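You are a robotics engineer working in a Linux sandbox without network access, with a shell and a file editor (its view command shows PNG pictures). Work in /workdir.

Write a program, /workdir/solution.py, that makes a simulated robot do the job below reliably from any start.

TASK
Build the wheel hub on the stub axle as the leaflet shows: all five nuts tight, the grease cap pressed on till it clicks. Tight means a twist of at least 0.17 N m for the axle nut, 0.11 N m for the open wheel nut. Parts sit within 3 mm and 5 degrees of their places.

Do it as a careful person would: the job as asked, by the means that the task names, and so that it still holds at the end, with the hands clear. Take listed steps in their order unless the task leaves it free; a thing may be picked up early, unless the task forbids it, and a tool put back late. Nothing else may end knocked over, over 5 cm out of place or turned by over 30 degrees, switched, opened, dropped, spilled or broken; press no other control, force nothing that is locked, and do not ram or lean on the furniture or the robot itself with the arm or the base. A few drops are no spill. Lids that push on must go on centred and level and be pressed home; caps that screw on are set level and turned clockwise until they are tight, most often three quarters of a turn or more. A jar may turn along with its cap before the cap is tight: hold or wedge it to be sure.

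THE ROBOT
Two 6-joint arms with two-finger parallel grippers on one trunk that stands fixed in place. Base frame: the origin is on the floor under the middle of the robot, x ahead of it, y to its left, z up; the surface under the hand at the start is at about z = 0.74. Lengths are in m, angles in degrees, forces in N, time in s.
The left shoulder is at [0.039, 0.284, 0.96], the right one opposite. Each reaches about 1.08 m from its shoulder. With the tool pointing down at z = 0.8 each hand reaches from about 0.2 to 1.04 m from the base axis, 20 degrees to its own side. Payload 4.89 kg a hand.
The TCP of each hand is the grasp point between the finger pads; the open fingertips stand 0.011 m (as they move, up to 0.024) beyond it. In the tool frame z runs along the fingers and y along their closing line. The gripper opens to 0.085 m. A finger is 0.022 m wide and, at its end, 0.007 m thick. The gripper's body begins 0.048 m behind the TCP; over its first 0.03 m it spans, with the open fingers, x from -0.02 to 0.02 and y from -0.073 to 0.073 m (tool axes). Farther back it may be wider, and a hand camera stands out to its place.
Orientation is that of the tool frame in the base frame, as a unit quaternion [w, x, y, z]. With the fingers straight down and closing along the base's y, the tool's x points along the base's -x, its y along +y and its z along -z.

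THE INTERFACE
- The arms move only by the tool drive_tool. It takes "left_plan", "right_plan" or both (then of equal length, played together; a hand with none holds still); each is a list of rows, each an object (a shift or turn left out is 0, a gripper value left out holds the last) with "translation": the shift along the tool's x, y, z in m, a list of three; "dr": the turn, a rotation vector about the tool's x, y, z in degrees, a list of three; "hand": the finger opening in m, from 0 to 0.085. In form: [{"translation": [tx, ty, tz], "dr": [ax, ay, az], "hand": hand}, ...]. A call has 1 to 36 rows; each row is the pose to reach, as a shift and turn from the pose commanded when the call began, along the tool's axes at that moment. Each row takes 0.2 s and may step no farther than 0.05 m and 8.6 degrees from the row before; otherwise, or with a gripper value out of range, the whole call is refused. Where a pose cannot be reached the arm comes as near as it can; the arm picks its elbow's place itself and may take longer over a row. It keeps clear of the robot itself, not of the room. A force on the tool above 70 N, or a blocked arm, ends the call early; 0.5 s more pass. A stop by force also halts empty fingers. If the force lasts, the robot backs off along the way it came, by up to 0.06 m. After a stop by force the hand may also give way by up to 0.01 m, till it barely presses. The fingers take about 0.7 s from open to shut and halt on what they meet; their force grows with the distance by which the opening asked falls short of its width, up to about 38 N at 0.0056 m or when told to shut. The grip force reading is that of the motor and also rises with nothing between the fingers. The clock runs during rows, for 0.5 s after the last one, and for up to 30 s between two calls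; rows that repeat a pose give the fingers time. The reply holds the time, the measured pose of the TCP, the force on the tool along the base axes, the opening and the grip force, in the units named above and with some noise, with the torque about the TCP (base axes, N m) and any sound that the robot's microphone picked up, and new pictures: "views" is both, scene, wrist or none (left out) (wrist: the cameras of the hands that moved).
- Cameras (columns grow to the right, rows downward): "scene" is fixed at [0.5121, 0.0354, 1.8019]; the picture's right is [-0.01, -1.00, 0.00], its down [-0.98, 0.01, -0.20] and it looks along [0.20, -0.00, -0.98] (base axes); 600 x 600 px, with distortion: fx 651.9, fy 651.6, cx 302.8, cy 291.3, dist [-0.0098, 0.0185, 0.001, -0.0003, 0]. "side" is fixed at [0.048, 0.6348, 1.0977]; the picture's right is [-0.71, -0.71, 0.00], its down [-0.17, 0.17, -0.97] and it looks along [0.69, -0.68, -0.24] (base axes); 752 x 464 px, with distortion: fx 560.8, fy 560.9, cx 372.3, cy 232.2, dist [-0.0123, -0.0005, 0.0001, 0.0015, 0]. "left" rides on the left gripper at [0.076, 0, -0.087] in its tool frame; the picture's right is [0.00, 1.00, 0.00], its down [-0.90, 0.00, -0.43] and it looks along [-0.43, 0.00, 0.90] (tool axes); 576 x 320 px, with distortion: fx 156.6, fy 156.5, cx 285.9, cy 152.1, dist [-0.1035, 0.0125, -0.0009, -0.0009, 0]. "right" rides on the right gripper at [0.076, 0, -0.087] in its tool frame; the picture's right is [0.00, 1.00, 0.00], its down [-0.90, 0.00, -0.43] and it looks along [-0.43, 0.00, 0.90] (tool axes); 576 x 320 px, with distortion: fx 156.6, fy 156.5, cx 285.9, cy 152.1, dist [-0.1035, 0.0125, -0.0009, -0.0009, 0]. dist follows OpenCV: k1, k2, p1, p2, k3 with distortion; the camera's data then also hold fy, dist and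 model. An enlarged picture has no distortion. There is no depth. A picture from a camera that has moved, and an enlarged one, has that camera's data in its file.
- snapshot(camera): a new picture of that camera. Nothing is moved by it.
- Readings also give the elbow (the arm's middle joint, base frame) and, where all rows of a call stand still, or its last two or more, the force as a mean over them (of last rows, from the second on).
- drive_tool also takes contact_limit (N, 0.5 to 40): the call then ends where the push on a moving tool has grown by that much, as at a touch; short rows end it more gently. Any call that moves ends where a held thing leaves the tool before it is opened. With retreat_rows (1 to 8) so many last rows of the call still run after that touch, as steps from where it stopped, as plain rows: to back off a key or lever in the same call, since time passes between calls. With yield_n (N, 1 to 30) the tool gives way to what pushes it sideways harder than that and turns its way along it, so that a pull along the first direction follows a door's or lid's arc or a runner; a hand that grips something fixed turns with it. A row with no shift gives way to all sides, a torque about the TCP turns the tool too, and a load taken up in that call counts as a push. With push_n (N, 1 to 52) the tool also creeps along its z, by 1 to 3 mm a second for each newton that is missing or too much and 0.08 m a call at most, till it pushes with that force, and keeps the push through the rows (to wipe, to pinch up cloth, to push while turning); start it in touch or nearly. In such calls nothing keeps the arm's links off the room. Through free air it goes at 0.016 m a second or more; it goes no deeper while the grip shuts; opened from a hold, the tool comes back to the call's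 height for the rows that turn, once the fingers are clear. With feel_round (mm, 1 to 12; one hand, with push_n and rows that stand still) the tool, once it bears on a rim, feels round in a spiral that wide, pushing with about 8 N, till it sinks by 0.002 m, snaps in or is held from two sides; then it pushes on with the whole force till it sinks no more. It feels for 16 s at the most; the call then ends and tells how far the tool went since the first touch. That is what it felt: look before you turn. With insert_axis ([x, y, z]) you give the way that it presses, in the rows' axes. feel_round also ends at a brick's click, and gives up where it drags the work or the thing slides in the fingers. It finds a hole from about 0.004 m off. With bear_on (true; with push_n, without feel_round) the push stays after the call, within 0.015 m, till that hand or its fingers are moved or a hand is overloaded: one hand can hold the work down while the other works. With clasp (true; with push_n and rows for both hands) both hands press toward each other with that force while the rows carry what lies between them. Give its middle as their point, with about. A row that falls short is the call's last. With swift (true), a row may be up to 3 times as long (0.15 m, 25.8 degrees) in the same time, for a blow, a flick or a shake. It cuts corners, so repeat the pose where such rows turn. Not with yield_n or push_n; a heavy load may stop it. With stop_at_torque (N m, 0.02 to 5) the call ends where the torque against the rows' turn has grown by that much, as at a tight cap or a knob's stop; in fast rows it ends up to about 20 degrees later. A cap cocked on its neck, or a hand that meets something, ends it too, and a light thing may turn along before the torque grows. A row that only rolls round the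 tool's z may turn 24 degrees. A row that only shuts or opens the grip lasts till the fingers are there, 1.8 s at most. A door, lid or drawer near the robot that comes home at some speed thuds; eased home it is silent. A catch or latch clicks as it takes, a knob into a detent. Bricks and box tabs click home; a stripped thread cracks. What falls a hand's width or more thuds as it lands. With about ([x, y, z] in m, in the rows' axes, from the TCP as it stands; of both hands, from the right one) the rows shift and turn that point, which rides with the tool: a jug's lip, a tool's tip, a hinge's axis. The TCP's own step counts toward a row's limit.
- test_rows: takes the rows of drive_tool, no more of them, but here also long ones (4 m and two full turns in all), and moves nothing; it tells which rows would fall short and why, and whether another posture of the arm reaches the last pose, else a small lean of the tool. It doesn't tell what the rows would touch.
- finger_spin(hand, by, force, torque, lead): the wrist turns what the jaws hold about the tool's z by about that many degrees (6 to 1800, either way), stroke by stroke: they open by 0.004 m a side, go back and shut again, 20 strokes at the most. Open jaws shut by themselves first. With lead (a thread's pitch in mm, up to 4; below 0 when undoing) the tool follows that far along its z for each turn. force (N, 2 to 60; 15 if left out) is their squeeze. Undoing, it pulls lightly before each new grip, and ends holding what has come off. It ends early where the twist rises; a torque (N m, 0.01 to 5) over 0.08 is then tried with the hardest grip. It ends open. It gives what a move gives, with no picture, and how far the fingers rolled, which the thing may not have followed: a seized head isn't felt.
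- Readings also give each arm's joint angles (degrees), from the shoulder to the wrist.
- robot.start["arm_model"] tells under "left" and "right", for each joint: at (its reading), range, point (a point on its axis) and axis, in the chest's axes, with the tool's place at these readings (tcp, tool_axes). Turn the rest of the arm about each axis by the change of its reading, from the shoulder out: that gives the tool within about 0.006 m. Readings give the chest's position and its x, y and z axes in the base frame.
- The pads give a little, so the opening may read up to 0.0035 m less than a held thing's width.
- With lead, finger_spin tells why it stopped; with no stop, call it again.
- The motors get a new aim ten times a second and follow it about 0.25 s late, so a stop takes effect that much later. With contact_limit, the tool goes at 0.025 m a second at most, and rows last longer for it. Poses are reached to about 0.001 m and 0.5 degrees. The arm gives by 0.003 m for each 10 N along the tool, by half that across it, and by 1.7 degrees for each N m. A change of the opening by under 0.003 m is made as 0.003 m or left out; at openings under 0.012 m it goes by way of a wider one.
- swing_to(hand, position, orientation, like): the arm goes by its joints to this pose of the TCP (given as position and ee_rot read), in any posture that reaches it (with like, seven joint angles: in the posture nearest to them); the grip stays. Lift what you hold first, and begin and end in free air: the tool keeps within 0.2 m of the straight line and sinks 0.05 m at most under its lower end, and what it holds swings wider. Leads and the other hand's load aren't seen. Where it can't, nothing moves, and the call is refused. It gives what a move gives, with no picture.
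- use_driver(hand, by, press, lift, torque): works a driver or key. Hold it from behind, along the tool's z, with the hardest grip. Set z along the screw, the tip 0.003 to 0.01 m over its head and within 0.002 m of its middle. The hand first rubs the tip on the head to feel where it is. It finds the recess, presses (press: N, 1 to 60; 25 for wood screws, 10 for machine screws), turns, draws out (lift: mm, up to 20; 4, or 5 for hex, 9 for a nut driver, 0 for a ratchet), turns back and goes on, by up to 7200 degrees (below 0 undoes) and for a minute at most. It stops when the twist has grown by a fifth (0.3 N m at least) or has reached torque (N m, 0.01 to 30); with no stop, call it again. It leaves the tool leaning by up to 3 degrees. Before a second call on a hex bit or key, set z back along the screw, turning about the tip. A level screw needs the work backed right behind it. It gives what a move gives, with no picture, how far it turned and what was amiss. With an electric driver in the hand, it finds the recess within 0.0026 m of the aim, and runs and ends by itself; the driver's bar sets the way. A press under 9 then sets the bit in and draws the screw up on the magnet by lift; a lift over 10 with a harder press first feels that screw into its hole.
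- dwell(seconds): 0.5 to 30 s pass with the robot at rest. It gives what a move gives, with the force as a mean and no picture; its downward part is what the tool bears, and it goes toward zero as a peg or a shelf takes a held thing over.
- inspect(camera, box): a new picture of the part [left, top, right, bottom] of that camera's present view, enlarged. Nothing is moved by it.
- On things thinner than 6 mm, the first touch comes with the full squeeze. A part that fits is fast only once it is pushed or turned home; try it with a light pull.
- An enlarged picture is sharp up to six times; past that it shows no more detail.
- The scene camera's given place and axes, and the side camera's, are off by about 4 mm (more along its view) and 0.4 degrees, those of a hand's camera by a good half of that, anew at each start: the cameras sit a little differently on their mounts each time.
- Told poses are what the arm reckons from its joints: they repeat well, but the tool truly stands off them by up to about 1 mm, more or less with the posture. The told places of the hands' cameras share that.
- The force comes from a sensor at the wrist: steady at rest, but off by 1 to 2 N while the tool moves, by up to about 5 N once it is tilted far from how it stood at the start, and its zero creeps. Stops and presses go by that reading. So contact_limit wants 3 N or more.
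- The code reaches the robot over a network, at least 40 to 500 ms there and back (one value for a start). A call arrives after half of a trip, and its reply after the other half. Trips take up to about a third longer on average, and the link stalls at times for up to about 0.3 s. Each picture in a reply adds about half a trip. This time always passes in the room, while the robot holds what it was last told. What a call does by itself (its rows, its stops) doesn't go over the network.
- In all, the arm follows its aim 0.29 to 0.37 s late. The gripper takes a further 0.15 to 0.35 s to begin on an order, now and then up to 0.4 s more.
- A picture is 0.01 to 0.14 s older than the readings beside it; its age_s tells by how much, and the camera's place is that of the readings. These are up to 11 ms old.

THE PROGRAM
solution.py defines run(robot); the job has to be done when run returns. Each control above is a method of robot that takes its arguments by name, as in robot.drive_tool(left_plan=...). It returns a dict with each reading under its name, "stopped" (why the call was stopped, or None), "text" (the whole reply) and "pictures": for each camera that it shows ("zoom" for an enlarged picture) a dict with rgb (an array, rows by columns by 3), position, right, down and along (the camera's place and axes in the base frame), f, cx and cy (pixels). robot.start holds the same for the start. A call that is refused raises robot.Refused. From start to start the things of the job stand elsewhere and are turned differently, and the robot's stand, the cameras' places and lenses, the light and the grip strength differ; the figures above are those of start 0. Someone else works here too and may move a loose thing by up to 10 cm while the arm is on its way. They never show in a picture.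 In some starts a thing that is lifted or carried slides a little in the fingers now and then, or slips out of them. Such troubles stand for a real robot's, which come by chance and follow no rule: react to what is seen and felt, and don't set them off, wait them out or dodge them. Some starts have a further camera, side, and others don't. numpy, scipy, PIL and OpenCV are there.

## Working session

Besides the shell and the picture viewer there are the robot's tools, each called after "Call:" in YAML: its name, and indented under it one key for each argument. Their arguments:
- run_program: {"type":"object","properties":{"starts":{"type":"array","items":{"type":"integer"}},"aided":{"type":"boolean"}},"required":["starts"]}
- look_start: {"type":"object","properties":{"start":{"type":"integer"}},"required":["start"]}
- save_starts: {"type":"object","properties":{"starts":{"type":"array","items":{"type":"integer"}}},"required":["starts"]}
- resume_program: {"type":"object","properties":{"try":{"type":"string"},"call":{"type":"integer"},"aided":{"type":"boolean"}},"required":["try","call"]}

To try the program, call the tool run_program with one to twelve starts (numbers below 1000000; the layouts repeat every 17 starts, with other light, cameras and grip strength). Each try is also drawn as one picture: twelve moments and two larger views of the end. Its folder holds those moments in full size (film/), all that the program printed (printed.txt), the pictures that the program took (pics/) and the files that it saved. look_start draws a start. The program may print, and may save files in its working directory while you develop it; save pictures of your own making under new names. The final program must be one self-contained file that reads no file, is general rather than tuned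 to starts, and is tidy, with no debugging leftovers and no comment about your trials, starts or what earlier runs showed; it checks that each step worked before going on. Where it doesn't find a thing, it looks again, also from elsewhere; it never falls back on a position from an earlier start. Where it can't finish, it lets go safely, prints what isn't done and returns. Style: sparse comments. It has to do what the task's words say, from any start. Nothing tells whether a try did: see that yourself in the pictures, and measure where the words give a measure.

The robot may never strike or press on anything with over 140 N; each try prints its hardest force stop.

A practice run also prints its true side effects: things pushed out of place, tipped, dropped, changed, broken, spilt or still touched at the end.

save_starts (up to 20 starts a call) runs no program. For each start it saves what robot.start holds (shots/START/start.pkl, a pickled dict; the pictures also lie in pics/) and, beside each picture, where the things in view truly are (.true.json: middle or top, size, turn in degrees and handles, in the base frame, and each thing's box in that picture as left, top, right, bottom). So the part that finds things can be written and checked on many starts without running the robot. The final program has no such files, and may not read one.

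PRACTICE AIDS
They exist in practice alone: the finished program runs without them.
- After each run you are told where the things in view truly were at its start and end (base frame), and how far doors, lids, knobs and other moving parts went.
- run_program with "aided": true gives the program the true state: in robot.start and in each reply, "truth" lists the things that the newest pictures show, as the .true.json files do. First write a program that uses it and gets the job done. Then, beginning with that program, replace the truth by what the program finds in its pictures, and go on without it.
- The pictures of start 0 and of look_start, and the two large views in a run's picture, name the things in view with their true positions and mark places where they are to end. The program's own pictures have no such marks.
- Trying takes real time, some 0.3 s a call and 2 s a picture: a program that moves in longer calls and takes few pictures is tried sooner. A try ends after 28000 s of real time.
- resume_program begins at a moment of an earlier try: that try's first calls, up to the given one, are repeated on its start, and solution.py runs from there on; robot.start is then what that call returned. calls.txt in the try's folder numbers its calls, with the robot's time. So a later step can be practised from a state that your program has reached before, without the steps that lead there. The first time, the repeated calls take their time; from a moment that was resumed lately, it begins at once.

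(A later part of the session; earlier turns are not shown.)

```bash
cd /workdir && cat src/a_shapes.py src/b_vision.py
```

```text
"""Builds the trailer hub on its stub axle: the left hand assembles, the right one fetches far parts."""
from itertools import chain, product

import cv2
import numpy as np
from scipy.spatial.transform import Rotation

MM = 1e-3
UP = np.array([0.0, 0.0, 1.0])
DOWN = np.diag([-1.0, 1.0, -1.0])
SIDE_ON = 0.4


def unit(v):
    return v / np.maximum(np.linalg.norm(v, axis=-1, keepdims=True), 1e-12)


def turned(rotvec):
    return Rotation.from_rotvec(rotvec).as_matrix()


def rotvec_of(R):
    return Rotation.from_matrix(R).as_rotvec()


def about_z(degrees):
    return turned(np.radians(degrees) * UP)


def bearing_of(v):
    return np.degrees(np.arctan2(v[1], v[0]))


def wrapped(angle, period=360):
    return (angle + period / 2) % period - period / 2


def swing(a, b):
    """The shortest rotation vector that takes direction a to direction b."""
    axis = np.cross(a, b)
    return unit(axis) * np.arctan2(np.linalg.norm(axis), a @ b)


def angle_between(a, b):
    return np.degrees(np.arccos(np.clip(a @ b, -1, 1)))


def gap(a, b):
    """The level distance between points."""
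    return np.linalg.norm((a - b)[..., :2], axis=-1)


# Shapes are given in mm, from the middle of their underside. An edge row is a point and its direction.

def ring(radius, z, at=(0, 0), count=None):
    count = count or int(np.clip(4 * radius, 20, 100))
    a = np.arange(count) * 2 * np.pi / count
    c, s = np.cos(a), np.sin(a)
    return np.c_[(at[0] + radius * c) * MM, (at[1] + radius * s) * MM, np.full(count, z * MM), -s, c, 0 * a]


def line(a, b, count):
    a, b = np.array(a, float), np.array(b, float)
    return np.c_[np.linspace(a, b, count) * MM, np.tile(unit(b - a), (count, 1))]


def polygon(sides, flat, z, count, at=(0, 0), turn=0):
    half = 0.8 * flat * np.tan(np.pi / sides)
    side = line((flat, -half, z), (flat, half, z), count)
    turns = [about_z(turn + 360 * k / sides) for k in range(sides)]
    return np.vstack([np.c_[side[:, :3] @ R.T + np.r_[at, 0] * MM, side[:, 3:] @ R.T] for R in turns])


def hexagon_edges(flat, bore, height):
    return [polygon(6, flat, height, 8), polygon(6, flat, 0, 5), ring(bore, height, count=36)]


class Shape:
    """Edges to match in pictures, and tubes (bore, radius, bottom, top, x, y) that hide and obstruct."""

    def __init__(self, name, edges, tubes, walls=(), sides=0, period=0, grip=(0, 0), reversible=True):
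        self.name, self.sides, self.period, self.reversible = name, sides, period, reversible
        self.width, self.grip_height = np.array(grip) * MM
        self.edges = np.vstack(edges)
        self.tubes = np.array([tuple(t) + (0, 0)[:6 - len(t)] for t in tubes]) * MM
        self.walls = [tuple(w) + (0, 0)[:5 - len(w)] for w in walls]
        self.height = self.tubes[:, 3].max()
        self.radius = self.width / np.sqrt(3) if sides == 6 else np.hypot(*self.edges[:, :2].T).max()

    def outline(self, eye):
        """All edges, with those of the flats and the outlines of round walls (radius, bottom, top, x, y) from eye."""
        rows, side_on = [self.edges], abs(unit(eye)[2]) < SIDE_ON
        if self.sides == 6:
            for k in range(6):
                foot = about_z(30 + 60 * k) @ [self.width / MM / np.sqrt(3), 0, 0]
                rows.append(line(foot + 2 * UP, foot + (self.height / MM - 2) * UP, 14 if side_on else 5))
        for radius, low, high, x, y in self.walls:
            sight = eye[:2] / MM - (x, y)
            spread = np.degrees(np.arccos(min(1, radius / max(np.hypot(*sight), 1e-6))))
            for sign in (-1, 1):
                foot = about_z(bearing_of(sight) + sign * spread) @ [radius, 0, 0] + (x, y, 0)
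                rows.append(line(foot + low * UP, foot + high * UP, high - low if side_on else 12))
        return np.vstack(rows)

    def distance(self, points):
        """Roughly how far the points lie outside the shape; below 0 inside."""
        z, distances = points[..., 2], []
        for bore, radius, low, high, x, y in self.tubes:
            flat = points[..., :2] - (x, y)
            r = outer = np.hypot(flat[..., 0], flat[..., 1])
            if self.sides:
                a = np.arange(self.sides) * 2 * np.pi / self.sides
                outer = (flat @ [np.cos(a), np.sin(a)]).max(-1)
            distances.append(np.max([bore - r if bore else outer - radius, outer - radius, low - z, z - high], 0))
        return np.min(distances, 0)

    def contains(self, points):
        inside = (np.abs(points) < (self.radius, self.radius, self.height)).all(-1)
        inside[inside] = self.distance(points[inside]) < -1e-4
        return inside


class Easel(Shape):
    """A card that leans back over its foot."""

    def __init__(self, name, length, depth, height, lean):
        self.size, self.lean = np.array([depth / 2, length / 2, height]) * MM, np.radians(lean)
        top = height * np.tan(self.lean) - depth / 2
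        corners = [(-depth / 2, length / 2, 0), (-depth / 2, -length / 2, 0),
                   (top, -length / 2, height), (top, length / 2, height)]
        super().__init__(name, [line(corners[k - 1], corners[k], 40) for k in range(4)], [(0, 0, 0, height)])

    def distance(self, points):
        front = points[..., 2] * np.sin(self.lean) - (points[..., 0] + self.size[0]) * np.cos(self.lean)
        return np.maximum(front, (np.abs(points) - self.size).max(-1))


STUDS = [(70, 0), (0, 70), (-70, 0), (0, -70)]
BOLTS = [(x, y) for x in (-50.2, 50.2) for y in (-50.2, 50.2)]
RIM = ring(84.15, 0, (-70, 0), 400)

LEAFLET = Easel('leaflet', 420, 193, 265, 29.3)
PEG = Shape('peg', [polygon(4, 29.8, 8, 16), polygon(4, 29.8, 0, 16), ring(6, 23)],
            [(0, 29.8, 0, 8), (0, 11, 0, 17), (0, 5, 0, 23)], sides=4, period=90)
PLATE = Shape('plate', [polygon(4, 59.5, 9.8, 15)], [(0, 60, 0, 9.8)] + [(0, 5, 0, 13.4) + at for at in BOLTS],
              sides=4)
AXLE = Shape('stub axle',
             [ring(6.45, 108.6, count=40), ring(30, 15.8), ring(21, 30.8), ring(14, 40), PLATE.edges]
             + [polygon(6, 4.85, 13.45, 3, at, 30) for at in BOLTS],
             [(0, 30, 0, 15.8), (0, 21, 0, 30.8), (0, 14, 0, 40), (0, 10.2, 0, 88), (0, 8.1, 0, 106.5),
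              (0, 6.4, 0, 108.6)], period=180)
BEARING = Shape('bearing',
                [ring(r, z, count=60) for r in (11.25, 14.2, 20, 22.5) for z in (0, 14)]
                + [ring(23.5, 1, count=40)],
                [(10, 23.5, 1, 13), (11.2, 22.5, 0, 14)], walls=[(23.5, 2, 12)], grip=(47, 7))
SPACER = Shape('spacer', [ring(14, 22), ring(11.25, 22), ring(14, 0), ring(11.25, 0)],
               [(11.2, 14, 0, 22), (10.2, 14, 1, 21)], walls=[(14, 2, 20)], grip=(28, 8))
HUB = Shape('hub',
            [ring(84.15, 22.3), ring(26.73, 52, count=50), ring(24.75, 52, count=70), ring(28.9, 44, count=50),
             ring(28.9, 22.3, count=50), ring(18.84, 35.7)] + [ring(4.44, 44.8, at) for at in STUDS],
            [(18.8, 84.1, 15, 22.3), (18.8, 28.9, 0, 35.7), (23.6, 28.9, 0, 44), (23.6, 26.7, 0, 50.7),
             (24.7, 26.7, 0, 52)] + [(0, 5.7, 22, 43) + at for at in STUDS],
            walls=[(5.8, 24, 42) + at for at in STUDS], period=90, grip=(58, 30), reversible=False)
STUD = Shape('stud', [ring(4.44, 22.5, count=30), ring(5.8, 0, count=30), RIM[RIM[:, 0] > 0.009]],
             [(0, 5.7, 0, 21), (0, 4.4, 0, 22.5)], walls=[(5.8, 2, 20)])
WASHER = Shape('washer', [ring(17.05, 3.5), ring(9.1, 3.5), ring(17.05, 0, count=40)], [(9, 17.05, 0, 3.5)],
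               grip=(34, -1))
AXLE_NUT = Shape('axle nut', hexagon_edges(12, 8.3, 14), [(8.3, 12, 0, 14)], sides=6, period=60, grip=(24, 4))
CAP = Shape('grease cap', [ring(28.9, 29.5), ring(30, 27.4), ring(30, 0), ring(28.3, 0)],
            [(26.8, 30, 0, 27.4), (0, 28.7, 27, 29.5), (0, 18, 27, 32)], walls=[(30, 2, 25)], grip=(60, 12),
            reversible=False)
WHEEL_NUT = Shape('wheel nut', hexagon_edges(9.5, 6.3, 19), [(6.3, 9.5, 0, 19)], sides=6, period=60, grip=(19, 9))


def fingertip(opening):
    """How far the fingertips stand beyond the TCP."""
    return np.interp(opening, np.array([19, 28, 38, 47, 60, 73, 85]) * MM,
                     np.array([24.2, 23.7, 22.7, 21.4, 18.9, 15.4, 11]) * MM)


class Gripper:
    """The gripper at one opening, as boxes (x, x, y, y, z, z) in the tool frame, mirrored in y."""

    radius = height = 0.08

    def __init__(self, opening):
        self.opening = opening
        self.half, self.tip = w, tip = opening / 2 / MM, fingertip(opening) / MM
        self.boxes = np.array([(-11.2, 11.2, w - 0.5, w + 7, tip - 38, tip),
                               (-7.5, 7.5, w, w + 14, tip - 38, tip - 6),
                               (-18, 18, w - 3, w + 26, tip - 55, tip - 37),
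                               (-18, 18, 0, 55 + 0.43 * w, -80, tip - 52),
                               (-40, 45, 0, 45, -240, -72),
                               (40, 100, 0, 20, -125, -74)]) * MM

    def contains(self, points):
        inside = np.abs(points[..., 0]) < 0.018
        p = points[inside]
        p[:, 1] = np.abs(p[:, 1])
        inside[inside] = np.any([((p > box[::2]) & (p < box[1::2])).all(-1) for box in self.boxes[:4]], 0)
        return inside

    def outline(self, eye):
        rows, tip = [], self.tip - 0.3
        for s in (-1, 1):
            y = s * self.half
            rows += [line((-5, y, tip), (5, y, tip), 14),
                     line((-11.17, y, tip - 7), (-11.17, y, tip - 33), 24),
                     line((11.1, y + s * 6.26, tip - 5), (11.1, y + s * 6.26, tip - 12), 10),
                     line((10.1, y + s * 2, tip - 2.6), (10.1, y + s * 5.5, tip - 2.6), 10)]
        return np.vstack(rows)

    def surface(self):
        grids = []
        for box in self.boxes:
            spacing = 0.008 if box[4] > -0.05 else 0.014
            axes = [np.linspace(a, b, 2 + int((b - a) / spacing)) for a, b in box.reshape(3, 2)]
            grid = np.stack(np.meshgrid(*axes), -1).reshape(-1, 3)
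            grids.append(grid[((grid == box[::2]) | (grid == box[1::2])).any(1)])
        half = np.vstack(grids)
        return np.vstack([half, half * (1, -1, 1)])


class Body:
    """A shape at a pose; match tells how well a picture bore that pose out."""

    def __init__(self, shape, p, R=None, match=0.0):
        self.shape, self.match = shape, match
        self.p, self.R = np.array(p, float), np.eye(3) if R is None else R

    def world(self, points):
        return np.asarray(points) @ self.R.T + self.p

    def local(self, points):
        return (points - self.p) @ self.R

    def relative_to(self, frame):
        return Body(self.shape, frame.local(self.p), frame.R.T @ self.R, self.match)

    def carried_by(self, frame):
        return Body(self.shape, frame.world(self.p), frame.R @ self.R, self.match)

    def distance(self, points):
        return self.shape.distance(self.local(points))

    def shifted(self, by):
        return Body(self.shape, self.p + by, self.R, self.match)

    def turned(self, R):
        """The body turned about its middle."""
        return Body(self.shape, self.middle + R @ (self.p - self.middle), R @ self.R, self.match)

    def resting_on(self, place):
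        """The body as it is turned, with its middle over the place and its lowest edge at that height."""
        return self.shifted(place - np.r_[self.middle[:2], self.lowest])

    @property
    def lowest(self):
        _, radius, low, high, x, y = self.shape.tubes.T
        centres = [self.world(np.c_[x, y, z])[:, 2] for z in (low, high)]
        rims = np.min(centres) if self.shape.sides else np.min(centres - radius * np.hypot(*self.R[2, :2]))
        return min(rims, self.world(self.shape.edges[:, :3])[:, 2].min())

    @property
    def highest(self):
        return 2 * self.middle[2] - self.lowest

    @property
    def middle(self):
        return self.world(UP * self.shape.height / 2)

    @property
    def yaw(self):
        return bearing_of(self.R[:, 0])

    @property
    def axis(self):
        """The direction that has to point up."""
        return self.R[:, 2] * (-1 if self.shape.reversible and self.R[2, 2] < 0 else 1)

    @property
    def tilt(self):
        return angle_between(self.axis, UP)

    def __repr__(self):  #D
        lean = np.degrees(swing(UP, self.R[:, 2] * np.sign(self.R[2, 2])))[:2]  #D
        return f'<{getattr(self.shape, "name", "tool")} {np.round(self.p * 1000, 1)} yaw {self.yaw:.1f} lean {lean.round(1)} m {self.match:.2f}>'  #D


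class View:
    """An undistorted picture with its camera's pose, and the matching of shapes to its edges."""

    def __init__(self, picture, eye, axes, blockers=()):
        self.rgb, self.eye, self.axes, self.blockers = picture['rgb'], eye, axes, list(blockers)
        self.f, self.centre = picture['f'], np.array([picture['cx'], picture['cy']])
        self.image = cv2.GaussianBlur(np.sqrt(self.rgb.astype(np.float32) + 12) * 20, (0, 0), 0.9)
        gx, gy = (cv2.Sobel(self.image, cv2.CV_32F, dx, 1 - dx, scale=0.25) for dx in (1, 0))
        power = (gx * gx + gy * gy).sum(2)
        self.grain = max(1.5, float(np.sqrt(np.median(power))))
        self.directions = (np.dstack([(gx * gx - gy * gy).sum(2), (2 * gx * gy).sum(2)])
                           / (power + (4 * self.grain) ** 2)[..., None])

    def pixel(self, points):
        q = (points - self.eye) @ self.axes
        return q[..., :2] / np.maximum(q[..., 2:], 1e-3) * self.f + self.centre

    def ray(self, pixels):
        flat = (pixels - self.centre) / self.f
        return np.concatenate([flat, np.ones_like(flat[..., :1])], -1) @ self.axes.T

    def at_height(self, pixels, z):
        rays = self.ray(np.asarray(pixels, float))
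        return self.eye + rays * (z - self.eye[2]) / rays[..., 2:]

    def shows(self, points, border=3):
        pixels = self.pixel(points)
        return ((pixels > border) & (pixels < np.array(self.rgb.shape[1::-1]) - 1 - border)).all(-1)

    def metres_per_pixel(self, point):
        return (point - self.eye) @ self.axes[:, 2] / self.f

    @staticmethod
    def sample(image, pixels):
        pixels = pixels.astype(np.float32)
        return cv2.remap(image, pixels[..., 0], pixels[..., 1], cv2.INTER_LINEAR)

    def unhidden(self, points, bodies):
        clear, sights = self.shows(points), unit(self.eye - points)
        for body in list(bodies) + self.blockers:
            size = np.hypot(body.shape.radius, body.shape.height)
            near = clear & (np.linalg.norm(np.cross(body.p - points, sights), axis=1) < size)
            if near.any():
                far = np.linalg.norm(body.p - points[near], axis=1).max() + size
                steps = np.geomspace(6e-4, min(far, 0.33), 40 if far < 0.1 else 56)[:, None]
                rays = body.local(points[near])[:, None] + steps * (sights[near] @ body.R)[:, None]
                clear[near] = ~body.shape.contains(rays).any(1)
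        return clear

    def visible_edges(self, body, others=()):
        """The edge points in sight; those of an end face that is seen as a line are thinned out."""
        eye, solid = body.local(self.eye), isinstance(body.shape, Shape)
        edges = body.shape.outline(eye)
        edges = edges[self.unhidden(body.world(edges[:, :3]), [body] * solid + list(others))]
        if solid and abs(unit(eye)[2]) < SIDE_ON:
            across = unit(np.cross(UP, eye))
            cells = np.c_[np.round(edges[:, :3] @ across / (1.5 * MM)), edges[:, 2]]
            edges = edges[np.sort(np.unique(cells, axis=0, return_index=True)[1])]
        return edges

    def project_edges(self, body, edges):
        points = body.world(edges[:, :3])
        pixels = self.pixel(points)
        return pixels, unit(self.pixel(points + 1e-4 * edges[:, 3:] @ body.R.T) - pixels)

    def search(self, poses, shifts, step, others=(), count=1):
        """The best few of the given poses under the given shifts, by how the picture's edges run."""
        blur = max(1.0, 0.6 * step / self.metres_per_pixel(poses[0].p))
        field = cv2.GaussianBlur(self.directions, (0, 0), blur)
        scores = np.zeros((len(poses), len(shifts)))
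        moves = (shifts @ self.axes).astype(np.float32)
        for i, body in enumerate(poses):
            edges = self.visible_edges(body, others)
            if len(edges) < 20:
                continue
            edges = edges[::1 + len(edges) // (260 if len(shifts) * len(poses) < 30000 else 110)]
            _, t = self.project_edges(body, edges)
            wanted = np.c_[t[:, 1] ** 2 - t[:, 0] ** 2, -2 * t[:, 0] * t[:, 1]]
            wanted = np.float32((wanted - wanted.mean(0)) / max(0.6, np.sqrt(wanted.var(0).sum()))).ravel()
            points = ((body.world(edges[:, :3]) - self.eye) @ self.axes).astype(np.float32)
            for k in range(0, len(shifts), 4000):
                x, y, z = (points[:, j] + moves[k:k + 4000, j, None] for j in range(3))
                scale = np.float32(self.f) / np.maximum(z, 1e-3)
                seen = cv2.remap(field, x * scale + float(self.centre[0]), y * scale + float(self.centre[1]),
                                 cv2.INTER_LINEAR)
                scores[i, k:k + 4000] = seen.reshape(len(x), -1) @ wanted / len(edges)
        which, scores, best = scores.argmax(0), scores.max(0), []
        while len(best) < count and (not best or scores.max() > 0.12):
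            k = np.argmax(scores)
            body = poses[which[k]]
            best.append(Body(body.shape, body.p + shifts[k], body.R, scores[k]))
            scores[np.linalg.norm(shifts - shifts[k], axis=1) < 0.01] = 0
        return best

    def busy(self, points, radius, earlier=None):
        """Which of the points have edges near them, or new ones since an earlier picture."""
        size = 1 + 2 * int(radius / self.metres_per_pixel(points[len(points) // 2]))
        edges = np.linalg.norm(self.directions, axis=2)
        if earlier:
            edges = np.float32((edges > 0.6) & (np.linalg.norm(self.directions - earlier.directions, axis=2) > 0.6))
        density = cv2.blur(edges, (size, size))
        least = 1.4 * MM / radius if earlier else np.clip(1.5 * np.median(density), 0.08, 0.2)
        u, v = np.clip(self.pixel(points), 0, np.array(density.shape[::-1]) - 1).astype(int).T
        return self.shows(points) & (density[v, u] > least)

    def edge_planes(self, body, edges, reach):
        """For each edge point, the plane through the eye and the picture's edge beside it."""
        pixels, t = self.project_edges(body, edges)
        normal = np.c_[t[:, 1], -t[:, 0]]
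        k = np.arange(-reach - 2, reach + 3)
        across = pixels[:, None] + k[:, None] * normal[:, None]
        profile = np.mean([self.sample(self.image, across + d * t[:, None]) for d in (-1.5, 0, 1.5)], 0)
        slope = np.linalg.norm(profile[:, 2:] - profile[:, :-2], axis=2)
        before, here, after, k = slope[:, :-2], slope[:, 1:-1], slope[:, 2:], k[2:-2]
        peaks = (here > before) & (here >= after) & (here > 2.5 * self.grain)
        i = np.arange(len(edges)), np.argmax(peaks * np.sqrt(here) * np.exp(-(k / reach) ** 2), 1)
        bend = np.minimum(before[i] - 2 * here[i] + after[i], -1e-6)
        hits = pixels + (k[i[1]] + np.clip((before[i] - after[i]) / bend / 2, -0.5, 0.5))[:, None] * normal
        return unit(np.cross(self.ray(hits), self.ray(hits + t))), peaks[i]

    def fit(self, body, shift_spread, turn_spread, others=(), reaches=(6, 4, 3, 2, 2)):
        """Refines a pose; the spreads (m, degrees, by base axis) say how far it may be off."""
        start, body = body, Body(body.shape, body.p, body.R)
        stiffness = 4 / np.r_[np.ones(3) * shift_spread, np.radians(np.ones(3) * turn_spread)] ** 2
        scale = self.metres_per_pixel(body.p)
        for reach in reaches:
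            edges = self.visible_edges(body, others)
            if len(edges) < 20:
                return Body(body.shape, body.p, body.R)
            planes, found = self.edge_planes(body, edges, reach)
            for _ in range(4):
                arms = edges[:, :3] @ body.R.T
                error = ((arms + body.p - self.eye) * planes).sum(1) / scale
                J = np.c_[planes, np.cross(arms, planes)] / scale
                weight = found / (1 + (4 * error / reach) ** 2)
                strayed = np.r_[body.p - start.p, rotvec_of(body.R @ start.R.T)]
                step = -np.linalg.solve(J.T @ (J * weight[:, None]) + np.diag(stiffness),
                                        J.T @ (weight * error) + stiffness * strayed)
                body.p, body.R = body.p + step[:3], turned(step[3:]) @ body.R
            body.match = float(np.mean(found & (np.abs(error) < 1.2)))
        return body

    def refine(self, body, margin, span, others=(), height_spread=0.002, lean_spread=0.3):
        """Searches closely round a pose, and fits the best one."""
        step = max(0.6 * MM, margin / 15, self.metres_per_pixel(body.p))
        poses = yaws(body, min(span, body.shape.period), np.degrees(1.5 * step / body.shape.radius))
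        best = self.search(poses, lattice(step, margin, margin), step, others)[0]
        return self.fit(best, (0.003, 0.003, height_spread), (lean_spread, lean_spread, 8), others)

    def draw(self, bodies, name, others=()):  #D
        im = self.rgb[:, :, ::-1].copy()  #D
        for b in bodies:  #D
            for u in self.pixel(b.world(self.visible_edges(b, others)[:, :3])):  #D
                im[int(round(u[1])), int(round(u[0]))] = (0, 255, 0)  #D
        cv2.putText(im, name, (3, 14), 0, 0.5, (0, 255, 255), 1)  #D
        cv2.imwrite(f'dbg_{name}.jpg', im, [1, 92])  #D
        return im  #D


def lattice(step, x, y, z=0.0):
    axes = [np.arange(-round(r / step), round(r / step) + 1) * step for r in (x, y, z)]
    return np.stack(np.meshgrid(*axes), -1).reshape(-1, 3)


def yaws(body, span, step):
    """The body, and its like at other turns about its axis."""
    count = max(1, round(span / np.clip(step, 1.5, 8)))
    return [Body(body.shape, body.p, body.R @ about_z(span * ((k + 0.5) / count - 0.5))) for k in range(count)]


def standing(shape):
    return yaws(Body(shape, np.zeros(3)), shape.period, 8)


def lying(shape):
    """The ways in which a part lies on its side after a fall."""
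    body = Body(shape, np.zeros(3), turned((0, np.pi / 2, 0)))
    turns = range(0, 180 if shape.reversible else 360, 10) if shape not in (HUB, WASHER) else ()
    return [body.turned(about_z(a)).resting_on(np.zeros(3)) for a in turns]


def upside_down(shape):
    return [Body(shape, np.zeros(3), DOWN).resting_on(np.zeros(3))] if shape is CAP else []


def leaning(shape):
    """The ways in which a part stands with one side on something else."""
    return [body.turned(turned(about_z(a) @ [np.radians(lean), 0, 0])).resting_on(np.zeros(3))
            for body in standing(shape)[::3] for lean in (12, 25) for a in range(0, 360, 30)]


def camera_axes(picture):
    u, _, vt = np.linalg.svd(np.array([picture['right'], picture['down'], picture['along']]).T)
    return u @ vt


def raw_pixels(lens, eye, axes, points):
    """Where points lie in a camera's own, distorted picture."""
    q = (points - eye) @ axes
    flat = q[:, :2] / np.maximum(q[:, 2:], 1e-3)
    r2 = np.minimum((flat ** 2).sum(1, keepdims=True), 6)
    k1, k2 = lens.get('dist', (0, 0))[:2]
    return flat * (1 + k1 * r2 + k2 * r2 ** 2) * lens['f'] + (lens['cx'], lens['cy'])


def box_round(lens, pixels):
    """A box of the picture's proportions round the pixels, enlarging six times at most."""
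    size = np.array(lens['rgb'].shape[1::-1], float)
    low, high = pixels.min(0), pixels.max(0)
    half = size * np.clip(((high - low) / size).max(), 1 / 6, 1) / 2
    middle = np.clip((low + high) / 2, half, size - half)
    return [int(round(v)) for v in np.r_[middle - half, middle + half]]


def tile_boxes(lens, pixels):
    """Overlapping boxes that show all the pixels three times enlarged."""
    size = np.array(lens['rgb'].shape[1::-1], float)
    pixels = pixels[((pixels > 0) & (pixels < size)).all(1)]
    if not len(pixels):
        return []
    span, high = size / 3, pixels.max(0)
    low = np.minimum(pixels.min(0), size - span)
    counts = np.maximum(1, np.ceil((high - low - span) / (0.75 * span)) + 1).astype(int)
    lefts, tops = (np.linspace(low[i], max(low[i], high[i] - span[i]), counts[i]) for i in (0, 1))
    corners = [np.array([u, v]) for u in lefts for v in tops]
    return [[int(v) for v in np.r_[c, c + span]] for c in corners
            if (np.abs(pixels - c - span / 2) < 0.4 * span).all(1).any()]
```

```bash
cd /workdir && cat src/c_hand.py src/d_bench.py
```

```text
CAMERA_AT = np.array([0.0757, 0.0, -0.0867])
CAMERA_AXES = camera_axes({'right': (0, 1, 0), 'down': (-0.9023, 0, -0.431), 'along': (-0.431, 0, 0.9023)})
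OPEN = 0.085
PLAY = 0.013
CAMERA_SIDE_LEAN = np.radians(36)
HULL = np.vstack([Gripper(OPEN).surface(), Gripper(0).surface()])


class Setback(Exception):
    """Something went wrong that a fresh look and another try may mend."""


def attitude(yaw, lean=(0, 0, 0)):
    """The tool pointing down, turned by yaw and then leaned by a rotation vector."""
    return turned(lean) @ about_z(yaw) @ DOWN


def righting(load):
    """The tool's attitude, at yaw 0, that stands its load up or at least lays it down."""
    axis = load.carried_by(Body(None, np.zeros(3), DOWN)).axis
    lean = swing(axis, UP if axis[2] > 0.55 else unit(axis * (1, 1, 0)) if axis[2] > -0.83 else -UP)
    return attitude(0, lean * min(1, CAMERA_SIDE_LEAN / max(-lean[1], 1e-6)))


class Hand:
    """One arm with its gripper and camera; load is the held part, in the tool's frame."""

    def __init__(self, robot, readings, side):
        self.robot, self.readings, self.side = robot, readings, side
        self.lens = robot.start['pictures'].get(side) or robot.snapshot(camera=side)['pictures'][side]
        self.sign = 1 if side == 'left' else -1
        self.base = np.array([0.06, 0.42 * self.sign, 0.96])
        self.rest = np.array([0.32, 0.55 * self.sign, 1.0])
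        self.mount = Body(None, CAMERA_AT, CAMERA_AXES)
        self.aim, self.load, self.sounds = self.tool, None, []

    def call(self, name, **arguments):
        try:
            reply = getattr(self.robot, name)(**arguments)
        except self.robot.Refused as refusal:
            raise Setback(f'{name} was refused: {refusal}') from refusal
        self.readings.update(reply)
        self.sounds.append(str(reply.get('heard')))
        trace(self, name, arguments, reply)  #D
        return reply

    def reading(self, name):
        return np.array(self.readings[f'{self.side}_{name}'])

    @property
    def width(self):
        return float(self.reading('grip_width'))

    @property
    def tool(self):
        R = Rotation.from_quat(np.roll(self.reading('ee_rot'), -1)).as_matrix()
        return Body(Gripper(self.width), self.reading('position'), R)

    @property
    def held(self):
        return self.load.carried_by(self.tool)

    @property
    def hull(self):
        return HULL if self.load is None else np.vstack([HULL, self.load.world(self.load.shape.edges[:, :3])])

    def heading(self, p):
        """The yaw at which the wrist is in the middle of its range, with the hand at p."""
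        reach = max(gap(p, self.base), 0.15)
        return bearing_of(p - self.base) + np.degrees(np.arcsin(0.127 / reach)) * self.sign

    def wrist(self, p, R):
        """Where the three wrist joints are for a pose; None if the arm can't take it with ease."""
        last = p - 0.242 * R[:, 2]
        ahead, aside, _ = about_z(self.heading(last)).T
        link = unit(np.cross(R[:, 2], aside))
        first = last - 0.1 * link
        stretch = np.hypot((first - self.base) @ ahead, first[2] - self.base[2])
        roll = max(angle_between(-link, R[:, 0]), abs(self.angles(p, R)[0] - self.heading(p)))
        if stretch < 0.8 and roll < 165:
            return np.array([last, first, first + 0.127 * self.sign * aside])

    def angles(self, p, R):
        lean = swing(-UP, R[:, 2])
        yaw = bearing_of((turned(-lean) @ R @ DOWN)[:, 0])
        return self.heading(p) + wrapped(yaw - self.heading(p)), lean

    def effort(self, pose):
        """How unwelcome a pose is, in degrees of lean."""
        (yaw, lean), now = self.angles(pose.p, pose.R), self.angles(self.aim.p, self.aim.R)[0]
        return np.degrees(np.linalg.norm(lean)) + 0.03 * abs(yaw - self.heading(pose.p)) + 0.02 * abs(yaw - now)

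    def holding(self, place, yaw):
        """The tool's pose at that yaw in which the load rests on the place, upright if it can."""
        R = about_z(yaw) @ righting(self.load)
        load = self.load.carried_by(Body(None, np.zeros(3), R))
        return Body(Gripper(self.width + PLAY), load.resting_on(place).p - load.p, R)

    def rows(self, p, R, step):
        tool = self.aim
        (yaw0, lean0), (yaw1, lean1) = self.angles(tool.p, tool.R), self.angles(p, R)
        turn = abs(yaw1 - yaw0) + np.degrees(np.linalg.norm(lean1 - lean0))
        count = max(1, int(np.ceil(max(np.linalg.norm(p - tool.p) / step, turn / 8))))
        return [(tool.p + s * (p - tool.p), attitude(yaw0 + s * (yaw1 - yaw0), lean0 + s * (lean1 - lean0)))
                for s in np.arange(1, count + 1) / count]

    def plan(self, poses, opening=None):
        grip = {} if opening is None else {'hand': float(np.clip(opening, 0, OPEN))}
        return {f'{self.side}_plan': [
            {'translation': self.aim.local(p).tolist(), 'dr': np.degrees(rotvec_of(self.aim.R.T @ R)).tolist(), **grip}
            for p, R in poses]}

    def drive(self, poses, opening=None, **options):
        """Plays the poses, and keeps track of the commanded pose, from which the next rows count."""
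        reply = self.call('drive_tool', **self.plan(poses, opening), **options)
        (p, R), tool = poses[-1], self.tool
        shift, turn = tool.p - p, rotvec_of(tool.R @ R.T)
        if reply['stopped'] or np.linalg.norm(shift) > 2 * MM or np.linalg.norm(turn) > np.radians(1):
            self.aim = tool
        else:
            self.aim = Body(None, p + shift / 4, turned(turn / 4) @ R)
        if self.load and (self.width < self.load.shape.width / 2 or 'left the tool' in str(reply['stopped'])):
            name, self.load = self.load.shape.name, None
            raise Setback(f'the {name} slipped out of the fingers')
        return reply

    def move(self, p, R=None, step=0.04, opening=None, **options):
        """Goes straight to a pose; tells whether it got there without a stop."""
        p, R = np.array(p, float), self.aim.R if R is None else R
        poses = self.rows(p, R, step)
        for _ in range(len(poses) // 30):
            if self.drive(poses[:30], opening, **options)['stopped']:
                return False
            poses = self.rows(p, R, step)
        return not self.drive((poses + poses[-1:])[:36], opening, **options)['stopped']

    def stay(self, rows, opening=None, **options):
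        reply = self.call('drive_tool', **self.plan([(self.aim.p, self.aim.R)] * rows, opening), **options)
        if 'push_n' in options or reply['stopped']:
            self.aim = self.tool
        return reply

    def shut(self):
        self.stay(1, 0)
        self.stay(1)

    def release(self):
        self.load = None
        self.stay(1, max(self.width + PLAY, 0.03))

    def view(self, points=None, box=None):
        """An enlarged picture of the points from the hand's camera."""
        tool = self.tool
        box = box or box_round(self.lens, self.pixels(points))
        picture = self.call('inspect', camera=self.side, box=box)['pictures']['zoom']
        tool.R = camera_axes(picture) @ CAMERA_AXES.T
        camera = self.mount.carried_by(tool)
        view = View(picture, camera.p, camera.R, [tool])
        view.tool = tool
        keep(view)  #D
        return view

    def pixels(self, points):
        camera = self.mount.carried_by(self.tool)
        return raw_pixels(self.lens, camera.p, camera.R, points)

    def view_of(self, body, margin, rise=0.0):
        rim = ring((body.shape.radius + margin) / MM, 0, count=12)[:, :3]
        return self.view(body.world(np.vstack([rim - UP * margin / 2,
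                                               rim + UP * (body.shape.height + margin / 2 + rise)])))

    def calibrate(self):
        """Finds how the camera sits on the hand from the open fingers in its picture; tells the best match yet."""
        tool = self.tool
        view = self.view(tool.world(tool.shape.outline(None)[:, :3] * (1, 1.3, 1)))
        tool, view.blockers = view.tool, []
        seen = view.search([tool], lattice(1.5 * MM, 0.009, 0.009, 0.012) @ view.axes.T, 1.5 * MM)[0]
        seen = view.fit(seen, 0.005, 0.3)
        view.draw([seen], f'{count()}_fingers')  #D
        if seen.match > max(0.85, self.mount.match):
            self.mount = Body(None, view.eye, view.axes, seen.match).relative_to(seen)
        log('mount', self.side, (self.mount.p - CAMERA_AT) * 1000, np.degrees(rotvec_of(self.mount.R @ CAMERA_AXES.T)), seen.match)  #D
        return self.mount.match

    def look_at_load(self):
        """Measures how the part sits between the fingers."""
        view = self.view_of(self.held, 0.008)
        guess, across = self.load.carried_by(view.tool), view.tool.R[:, 1]
        for reach, leans in ((0.002, [0]), (0.012, range(-24, 25, 6))):
            poses = [pose.turned(turned(np.radians(a) * across)) for a in leans
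                     for pose in yaws(guess, min(guess.shape.period, 12), 3)]
            start = view.search(poses, lattice(MM, reach, 0.002, reach) @ view.tool.R.T, MM)[0]
            seen = view.fit(start, 0.003, 4)
            if angle_between(seen.R[:, 2], guess.R[:, 2]) < 2:
                seen = view.fit(seen.turned(turned(swing(seen.R[:, 2], guess.R[:, 2]))), 0.002, (0.1, 0.1, 4))
            log('load', self.load, '->', seen.relative_to(view.tool))  #D
            view.draw([seen], f'{count()}_load')  #D
            if seen.match > (0.8 if reach < 0.01 else 0.6):
                self.load = seen.relative_to(view.tool)
                return
        raise Setback(f'the {guess.shape.name} sits askew in the fingers')


TABLE = 0.74
AREA = np.array([0.78, 0.05, TABLE]), (0.36, 0.52)
LEAFLET_AREA = np.array([1.1, 0.1, TABLE]), (0.25, 0.4)
PARTS = {BEARING: 2, SPACER: 1, HUB: 1, WASHER: 1, AXLE_NUT: 1, CAP: 1, WHEEL_NUT: 4, PEG: 1}
SURE, DOUBTFUL = 0.72, 0.45
FLANGE_TOP, PEG_SHOULDER = 22.3 * MM, 17 * MM
ASIDE = 0.122


def studs_of(hub):
    return [Body(STUD, hub.world(about_z(a) @ [0.07, 0, FLANGE_TOP]), hub.R @ about_z(a)) for a in range(0, 360, 90)]


def clearance(points, bodies, enough=0.02):
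    least = enough
    for body in bodies:
        near = np.linalg.norm(points - body.middle, axis=1) < body.shape.radius + body.shape.height / 2 + enough
        if near.any():
            least = min(least, body.distance(points[near]).min() - (0.01 if body.shape is LEAFLET else 0))
    return least


class Bench:
    """What is known to stand on the table."""

    def __init__(self):
        self.level = TABLE
        self.axle = self.leaflet = self.extent = None
        self.loose, self.fitted, self.phantoms, self.blocked = [], [], [], []

    @property
    def hub(self):
        return next((b for b in self.fitted if b.shape is HUB), None)

    @property
    def fixtures(self):
        plate = self.axle and Body(PLATE, self.axle.p, self.axle.R)
        return [b for b in (self.axle, plate, self.leaflet) if b] + self.fitted

    def around(self, part=None):
        return [b for b in self.fixtures + self.loose if b is not part]

    def left_over(self, shape):
        return PARTS[shape] - sum(b.shape is shape for b in self.fitted)

    def turn_hub(self, number, p):
        """Follows the hub, with its nuts, to where that stud is now."""
        turn = about_z(bearing_of(p - self.hub.p) - 90 * number - self.hub.yaw)
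        for body in self.fitted:
            if body.shape in (HUB, WHEEL_NUT):
                body.p, body.R = self.axle.p + turn @ (body.p - self.axle.p), turn @ body.R

    def ground(self, points):
        """The points, dropped on the table, the axle's plate, the peg's foot or the fitted hub's flange."""
        z = np.full(len(points), self.level)
        for body in self.around():
            if body.shape in (PLATE, PEG):
                _, half, _, top = body.shape.tubes[0, :4]
                z[np.abs(body.local(points)[:, :2]).max(1) < half] = self.level + top
        if self.hub:
            z[(gap(points, self.hub.p) < HUB.radius) & (points[:, 2] > self.hub.p[2])] = self.hub.p[2] + FLANGE_TOP
        return np.c_[points[:, :2], z]

    def scan(self, view, poses, places, step, count):
        """Fits to the likeliest few of the poses, tried at all the places."""
        if not len(places):
            return []
        middle = view.at_height(np.array(view.rgb.shape[1::-1]) / 2, self.level)
        peaks = view.search([b.shifted(middle) for b in poses], places - middle, step, count=count)
        others = [b for b in self.fixtures if b.shape is not poses[0].shape]
        return [view.refine(b, 1.2 * step, 90 if b.shape is HUB else 12, others, 0.004)
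                for b in peaks if b.match > 0.15]

    def find_large(self, view, shape, span, area=AREA):
        step = 0.004 if shape.radius < 0.1 else 0.008
        places = lattice(step, *area[1]) + area[0]
        found = self.scan(view, yaws(Body(shape, np.zeros(3)), span, np.degrees(step / shape.radius)),
                          places[view.shows(places, -150)], step, 4)
        best = max(found, key=lambda b: b.match, default=None)
        log('large', best, [round(b.match, 2) for b in found])  #D
        return best if best and best.match > 0.65 else None

    def spot(self, view, poses, earlier=None):
        """What a picture shows of the given poses of small things; where it has changed, a fainter likeness will do."""
        step = 0.002
        places = lattice(step, *AREA[1]) + AREA[0]
        places = self.ground(np.vstack([places, places[gap(places, self.axle.p) < HUB.radius] + 0.1 * UP]))
        places = places[view.shows(places, 10)]
        places = places[view.busy(places, 0.015, earlier) | view.busy(places, 0.033, earlier)] if len(places) else places
        places = places[view.unhidden(places + 0.005 * UP, filter(None, (self.leaflet, self.hub)))]
        for body in self.loose:
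            if self.trust(body) > SURE and body.shape is not PEG:
                places = places[gap(places, body.middle) > body.shape.radius + 0.005]
        found = []
        for group in filter(None, poses):
            room = min(group[0].shape.radius, 0.02 if group[0].tilt < 45 else 0.007) + 0.024
            found += self.scan(view, group, places[gap(places, self.axle.p) > room], step, 6)
        for body in found:
            body.match *= min(1, 1.5 * view.unhidden(body.world(body.shape.edges[:, :3]), self.fixtures).mean())
            if earlier:
                body.match = max(body.match, 0.3 + body.match / 2)
        return [b for b in found if b.match > DOUBTFUL and view.shows(b.world(b.shape.edges[:, :3])).mean() > 0.9]

    def trust(self, body):
        """A candidate's match, less for each time that a close look found nothing there."""
        return body.match - 0.25 * sum(b.shape is body.shape and gap(b.middle, body.middle) < 0.012 for b in self.phantoms)

    def take_stock(self, candidates):
        """Keeps the best candidates, as many of each kind as there are, and none that overlap."""
        self.loose = []
        for body in sorted(candidates, key=lambda b: -self.trust(b) - 4 * b.shape.radius):
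            rivals = [b for b in self.loose + self.fitted if {b.shape, body.shape} != {PEG, WASHER}]
            rivals += [stud for b in rivals if b.shape is HUB for stud in studs_of(b)]
            apart = all(gap(b.middle, body.middle) > 0.7 * max(min(b.shape.radius, 0.035), body.shape.radius) + 0.006
                        for b in rivals)
            if apart and sum(b.shape is body.shape for b in self.loose) < self.left_over(body.shape):
                self.loose.append(body.resting_on(self.ground(body.middle[None])[0]))
        log('stock', *[f'{b.shape.name}({b.middle[0]*1000:.0f},{b.middle[1]*1000:.0f},{b.lowest*1000:.0f}{" T" if b.tilt > 20 else ""} {b.match:.2f})' for b in self.loose])  #D
        for peg in [b for b in self.loose if b.shape is PEG]:
            self.loose = [Body(WASHER, peg.p + UP * PEG_SHOULDER, match=b.match)
                          if b.shape is WASHER and gap(b.p, peg.p) < 0.012 else b for b in self.loose]

    def unfound(self):
        return [shape for shape in PARTS if shape is not PEG
                and sum(b.shape is shape and self.trust(b) > SURE for b in self.loose) < self.left_over(shape)]

    def way_out(self, pose, part):
        """The shortest level move, along the fingers' faces, that takes them and a part from under the flange."""
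        if not (part and self.hub and part.lowest < self.hub.p[2] and gap(part.middle, self.axle.p) < 0.15):
            return np.zeros(3)
        points = np.vstack([pose.world(pose.shape.surface()), part.world(part.shape.edges[:, :3])])
        points = points[points[:, 2] < self.hub.p[2] + FLANGE_TOP]
        along = unit(np.cross(pose.R[:, 1], UP))
        moves = np.outer(np.arange(0, 0.07, 0.012), along * np.sign(along @ (part.middle - self.axle.p)))
        return next((out for out in moves if gap(points + out, self.axle.p).min() > HUB.radius + 0.006), moves[-1])

    def room(self, hand, pose, part=None):
        """How well the hand clears everything but the part on its way to a pose; below 0 if it can't go."""
        joints = hand.wrist(pose.p, pose.R)
        if joints is None:
            return -1.0
        out, surface = self.way_out(pose, part), pose.shape.surface()
        if hand.wrist(np.r_[(pose.p + out)[:2], self.level + 0.17], pose.R) is None:
            return -1.0
        points, others = pose.world(surface), self.around(part)
        if part:
            points[:, 2] = np.maximum(points[:, 2], part.lowest + 0.005)
            sight = np.linspace(part.middle, pose.world(CAMERA_AT) + out + 0.045 * UP, 40)
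            if self.hub and clearance(sight, [self.hub]) < 0:
                return -1.0
        way = [out * s for s in (0, 1 / 3, 2 / 3) if out.any()] + [out + UP * h for h in (0, 0.02, 0.04, 0.06)]
        return min(clearance(np.vstack([points + shift for shift in way]), others),
                   clearance(points, [part] if part else []) + 0.01,
                   clearance(joints, others, 0.08) - 0.06, joints[:, 2].min() - self.level - 0.06,
                   points[surface[:, 2] < -0.02, 2].min() - self.level)

    def roomiest(self, hand, poses, part=None):
        """The pose that best combines ease and room, with its cost; None if there is no room at all."""
        best, least = None, np.inf
        for effort, pose in sorted(((hand.effort(pose), pose) for pose in poses), key=lambda pair: pair[0]):
            if effort > least:
                break
            room = self.room(hand, pose, part)
            cost = effort + 2.5 * max(0, 12 - room / MM)
            if room > 2 * MM and cost < least:
                best, least = pose, cost
                best.room = room  #D
        return best, least

    def grip(self, hand, part, to_mount):
        """The best pose in which to take a part, and its cost; only to shift it, the fingers may be well skewed."""
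        shape, upright = part.shape, part.tilt < 8
        if to_mount and not upright:
            return None, np.inf
        most = 63 if not to_mount else 18 if shape is WASHER else 0
        if upright:
            turns = part.yaw + np.arange(30, 390, 60) if shape.sides else np.arange(0, 360, 10)
        else:
            turns = bearing_of(part.axis) + np.arange(0, 360, 10 if part.tilt > 150 else 90 if shape is WHEEL_NUT else 180)
        outcomes = {}
        for skew in np.radians(np.arange(-most, most + 1, 9)):
            height = shape.grip_height if skew == 0 or shape is HUB else -0.005 if shape is WASHER else 0.003
            if 45 < part.tilt < 135:
                height = max(0.003, shape.radius - 0.016)
            elif not upright:
                height = part.middle[2] - part.lowest - shape.height / 2 + min(height, 0.003)
            pad = np.r_[part.middle[:2], part.lowest + height + 0.01 * np.cos(skew) + 0.0112 * abs(np.sin(skew))]
            for yaw in turns:
                R = attitude(yaw) @ turned((0, skew, 0))
                pose = Body(Gripper(shape.width + PLAY + (0 if upright else 0.004)),
                            pad - R[:, 2] * (fingertip(shape.width) - 0.01), R)
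                load = part.relative_to(pose)
                tilt_left = load.carried_by(Body(None, np.zeros(3), righting(load))).tilt
                outcomes.setdefault(10 * round(tilt_left / 10), []).append(pose)
        for penalty in sorted(outcomes):
            pose, cost = self.roomiest(hand, outcomes[penalty], part)
            if pose:
                return pose, cost + penalty
        return None, np.inf

    def hindrances(self, hands, part):
        """The loose parts, nearest first, without which one of the hands would get at a part."""
        loose = self.loose
        near = [b for b in loose if b is not part and b.shape not in (PEG, WASHER)
                and gap(b.middle, part.middle) < 0.1 + b.shape.radius]
        self.loose = [b for b in loose if b not in near]
        freed = near and any(self.grip(hand, part, False)[0] for hand in hands)
        self.loose = loose
        return sorted(near, key=lambda b: gap(b.middle, part.middle) - b.shape.radius) if freed else []

    def free_places(self, shape, near, hand):
        """Places for a part that the given hand reaches squarely, the roomy and near ones first."""
        low, high = self.extent
        places = lattice(0.015, *(high - low) / 2) + np.r_[(low + high) / 2, self.level]
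        places = places[(gap(places, hand.base) < 0.87) & (gap(places, self.axle.p) > ASIDE + shape.radius + 0.003)]
        rooms = [b.distance(places) - 0.03 if b.shape is LEAFLET else gap(places, b.middle) - b.shape.radius
                 for b in self.around()] + [gap(places, p) - 0.05 for p in self.blocked]
        room = np.min(rooms + [gap(places, self.axle.p) - 0.11], 0) - shape.radius
        cost = gap(places, near) + 10 * np.maximum(0, 0.04 - room)
        return [places[k] for k in np.argsort(cost) if room[k] > 0.012]
```

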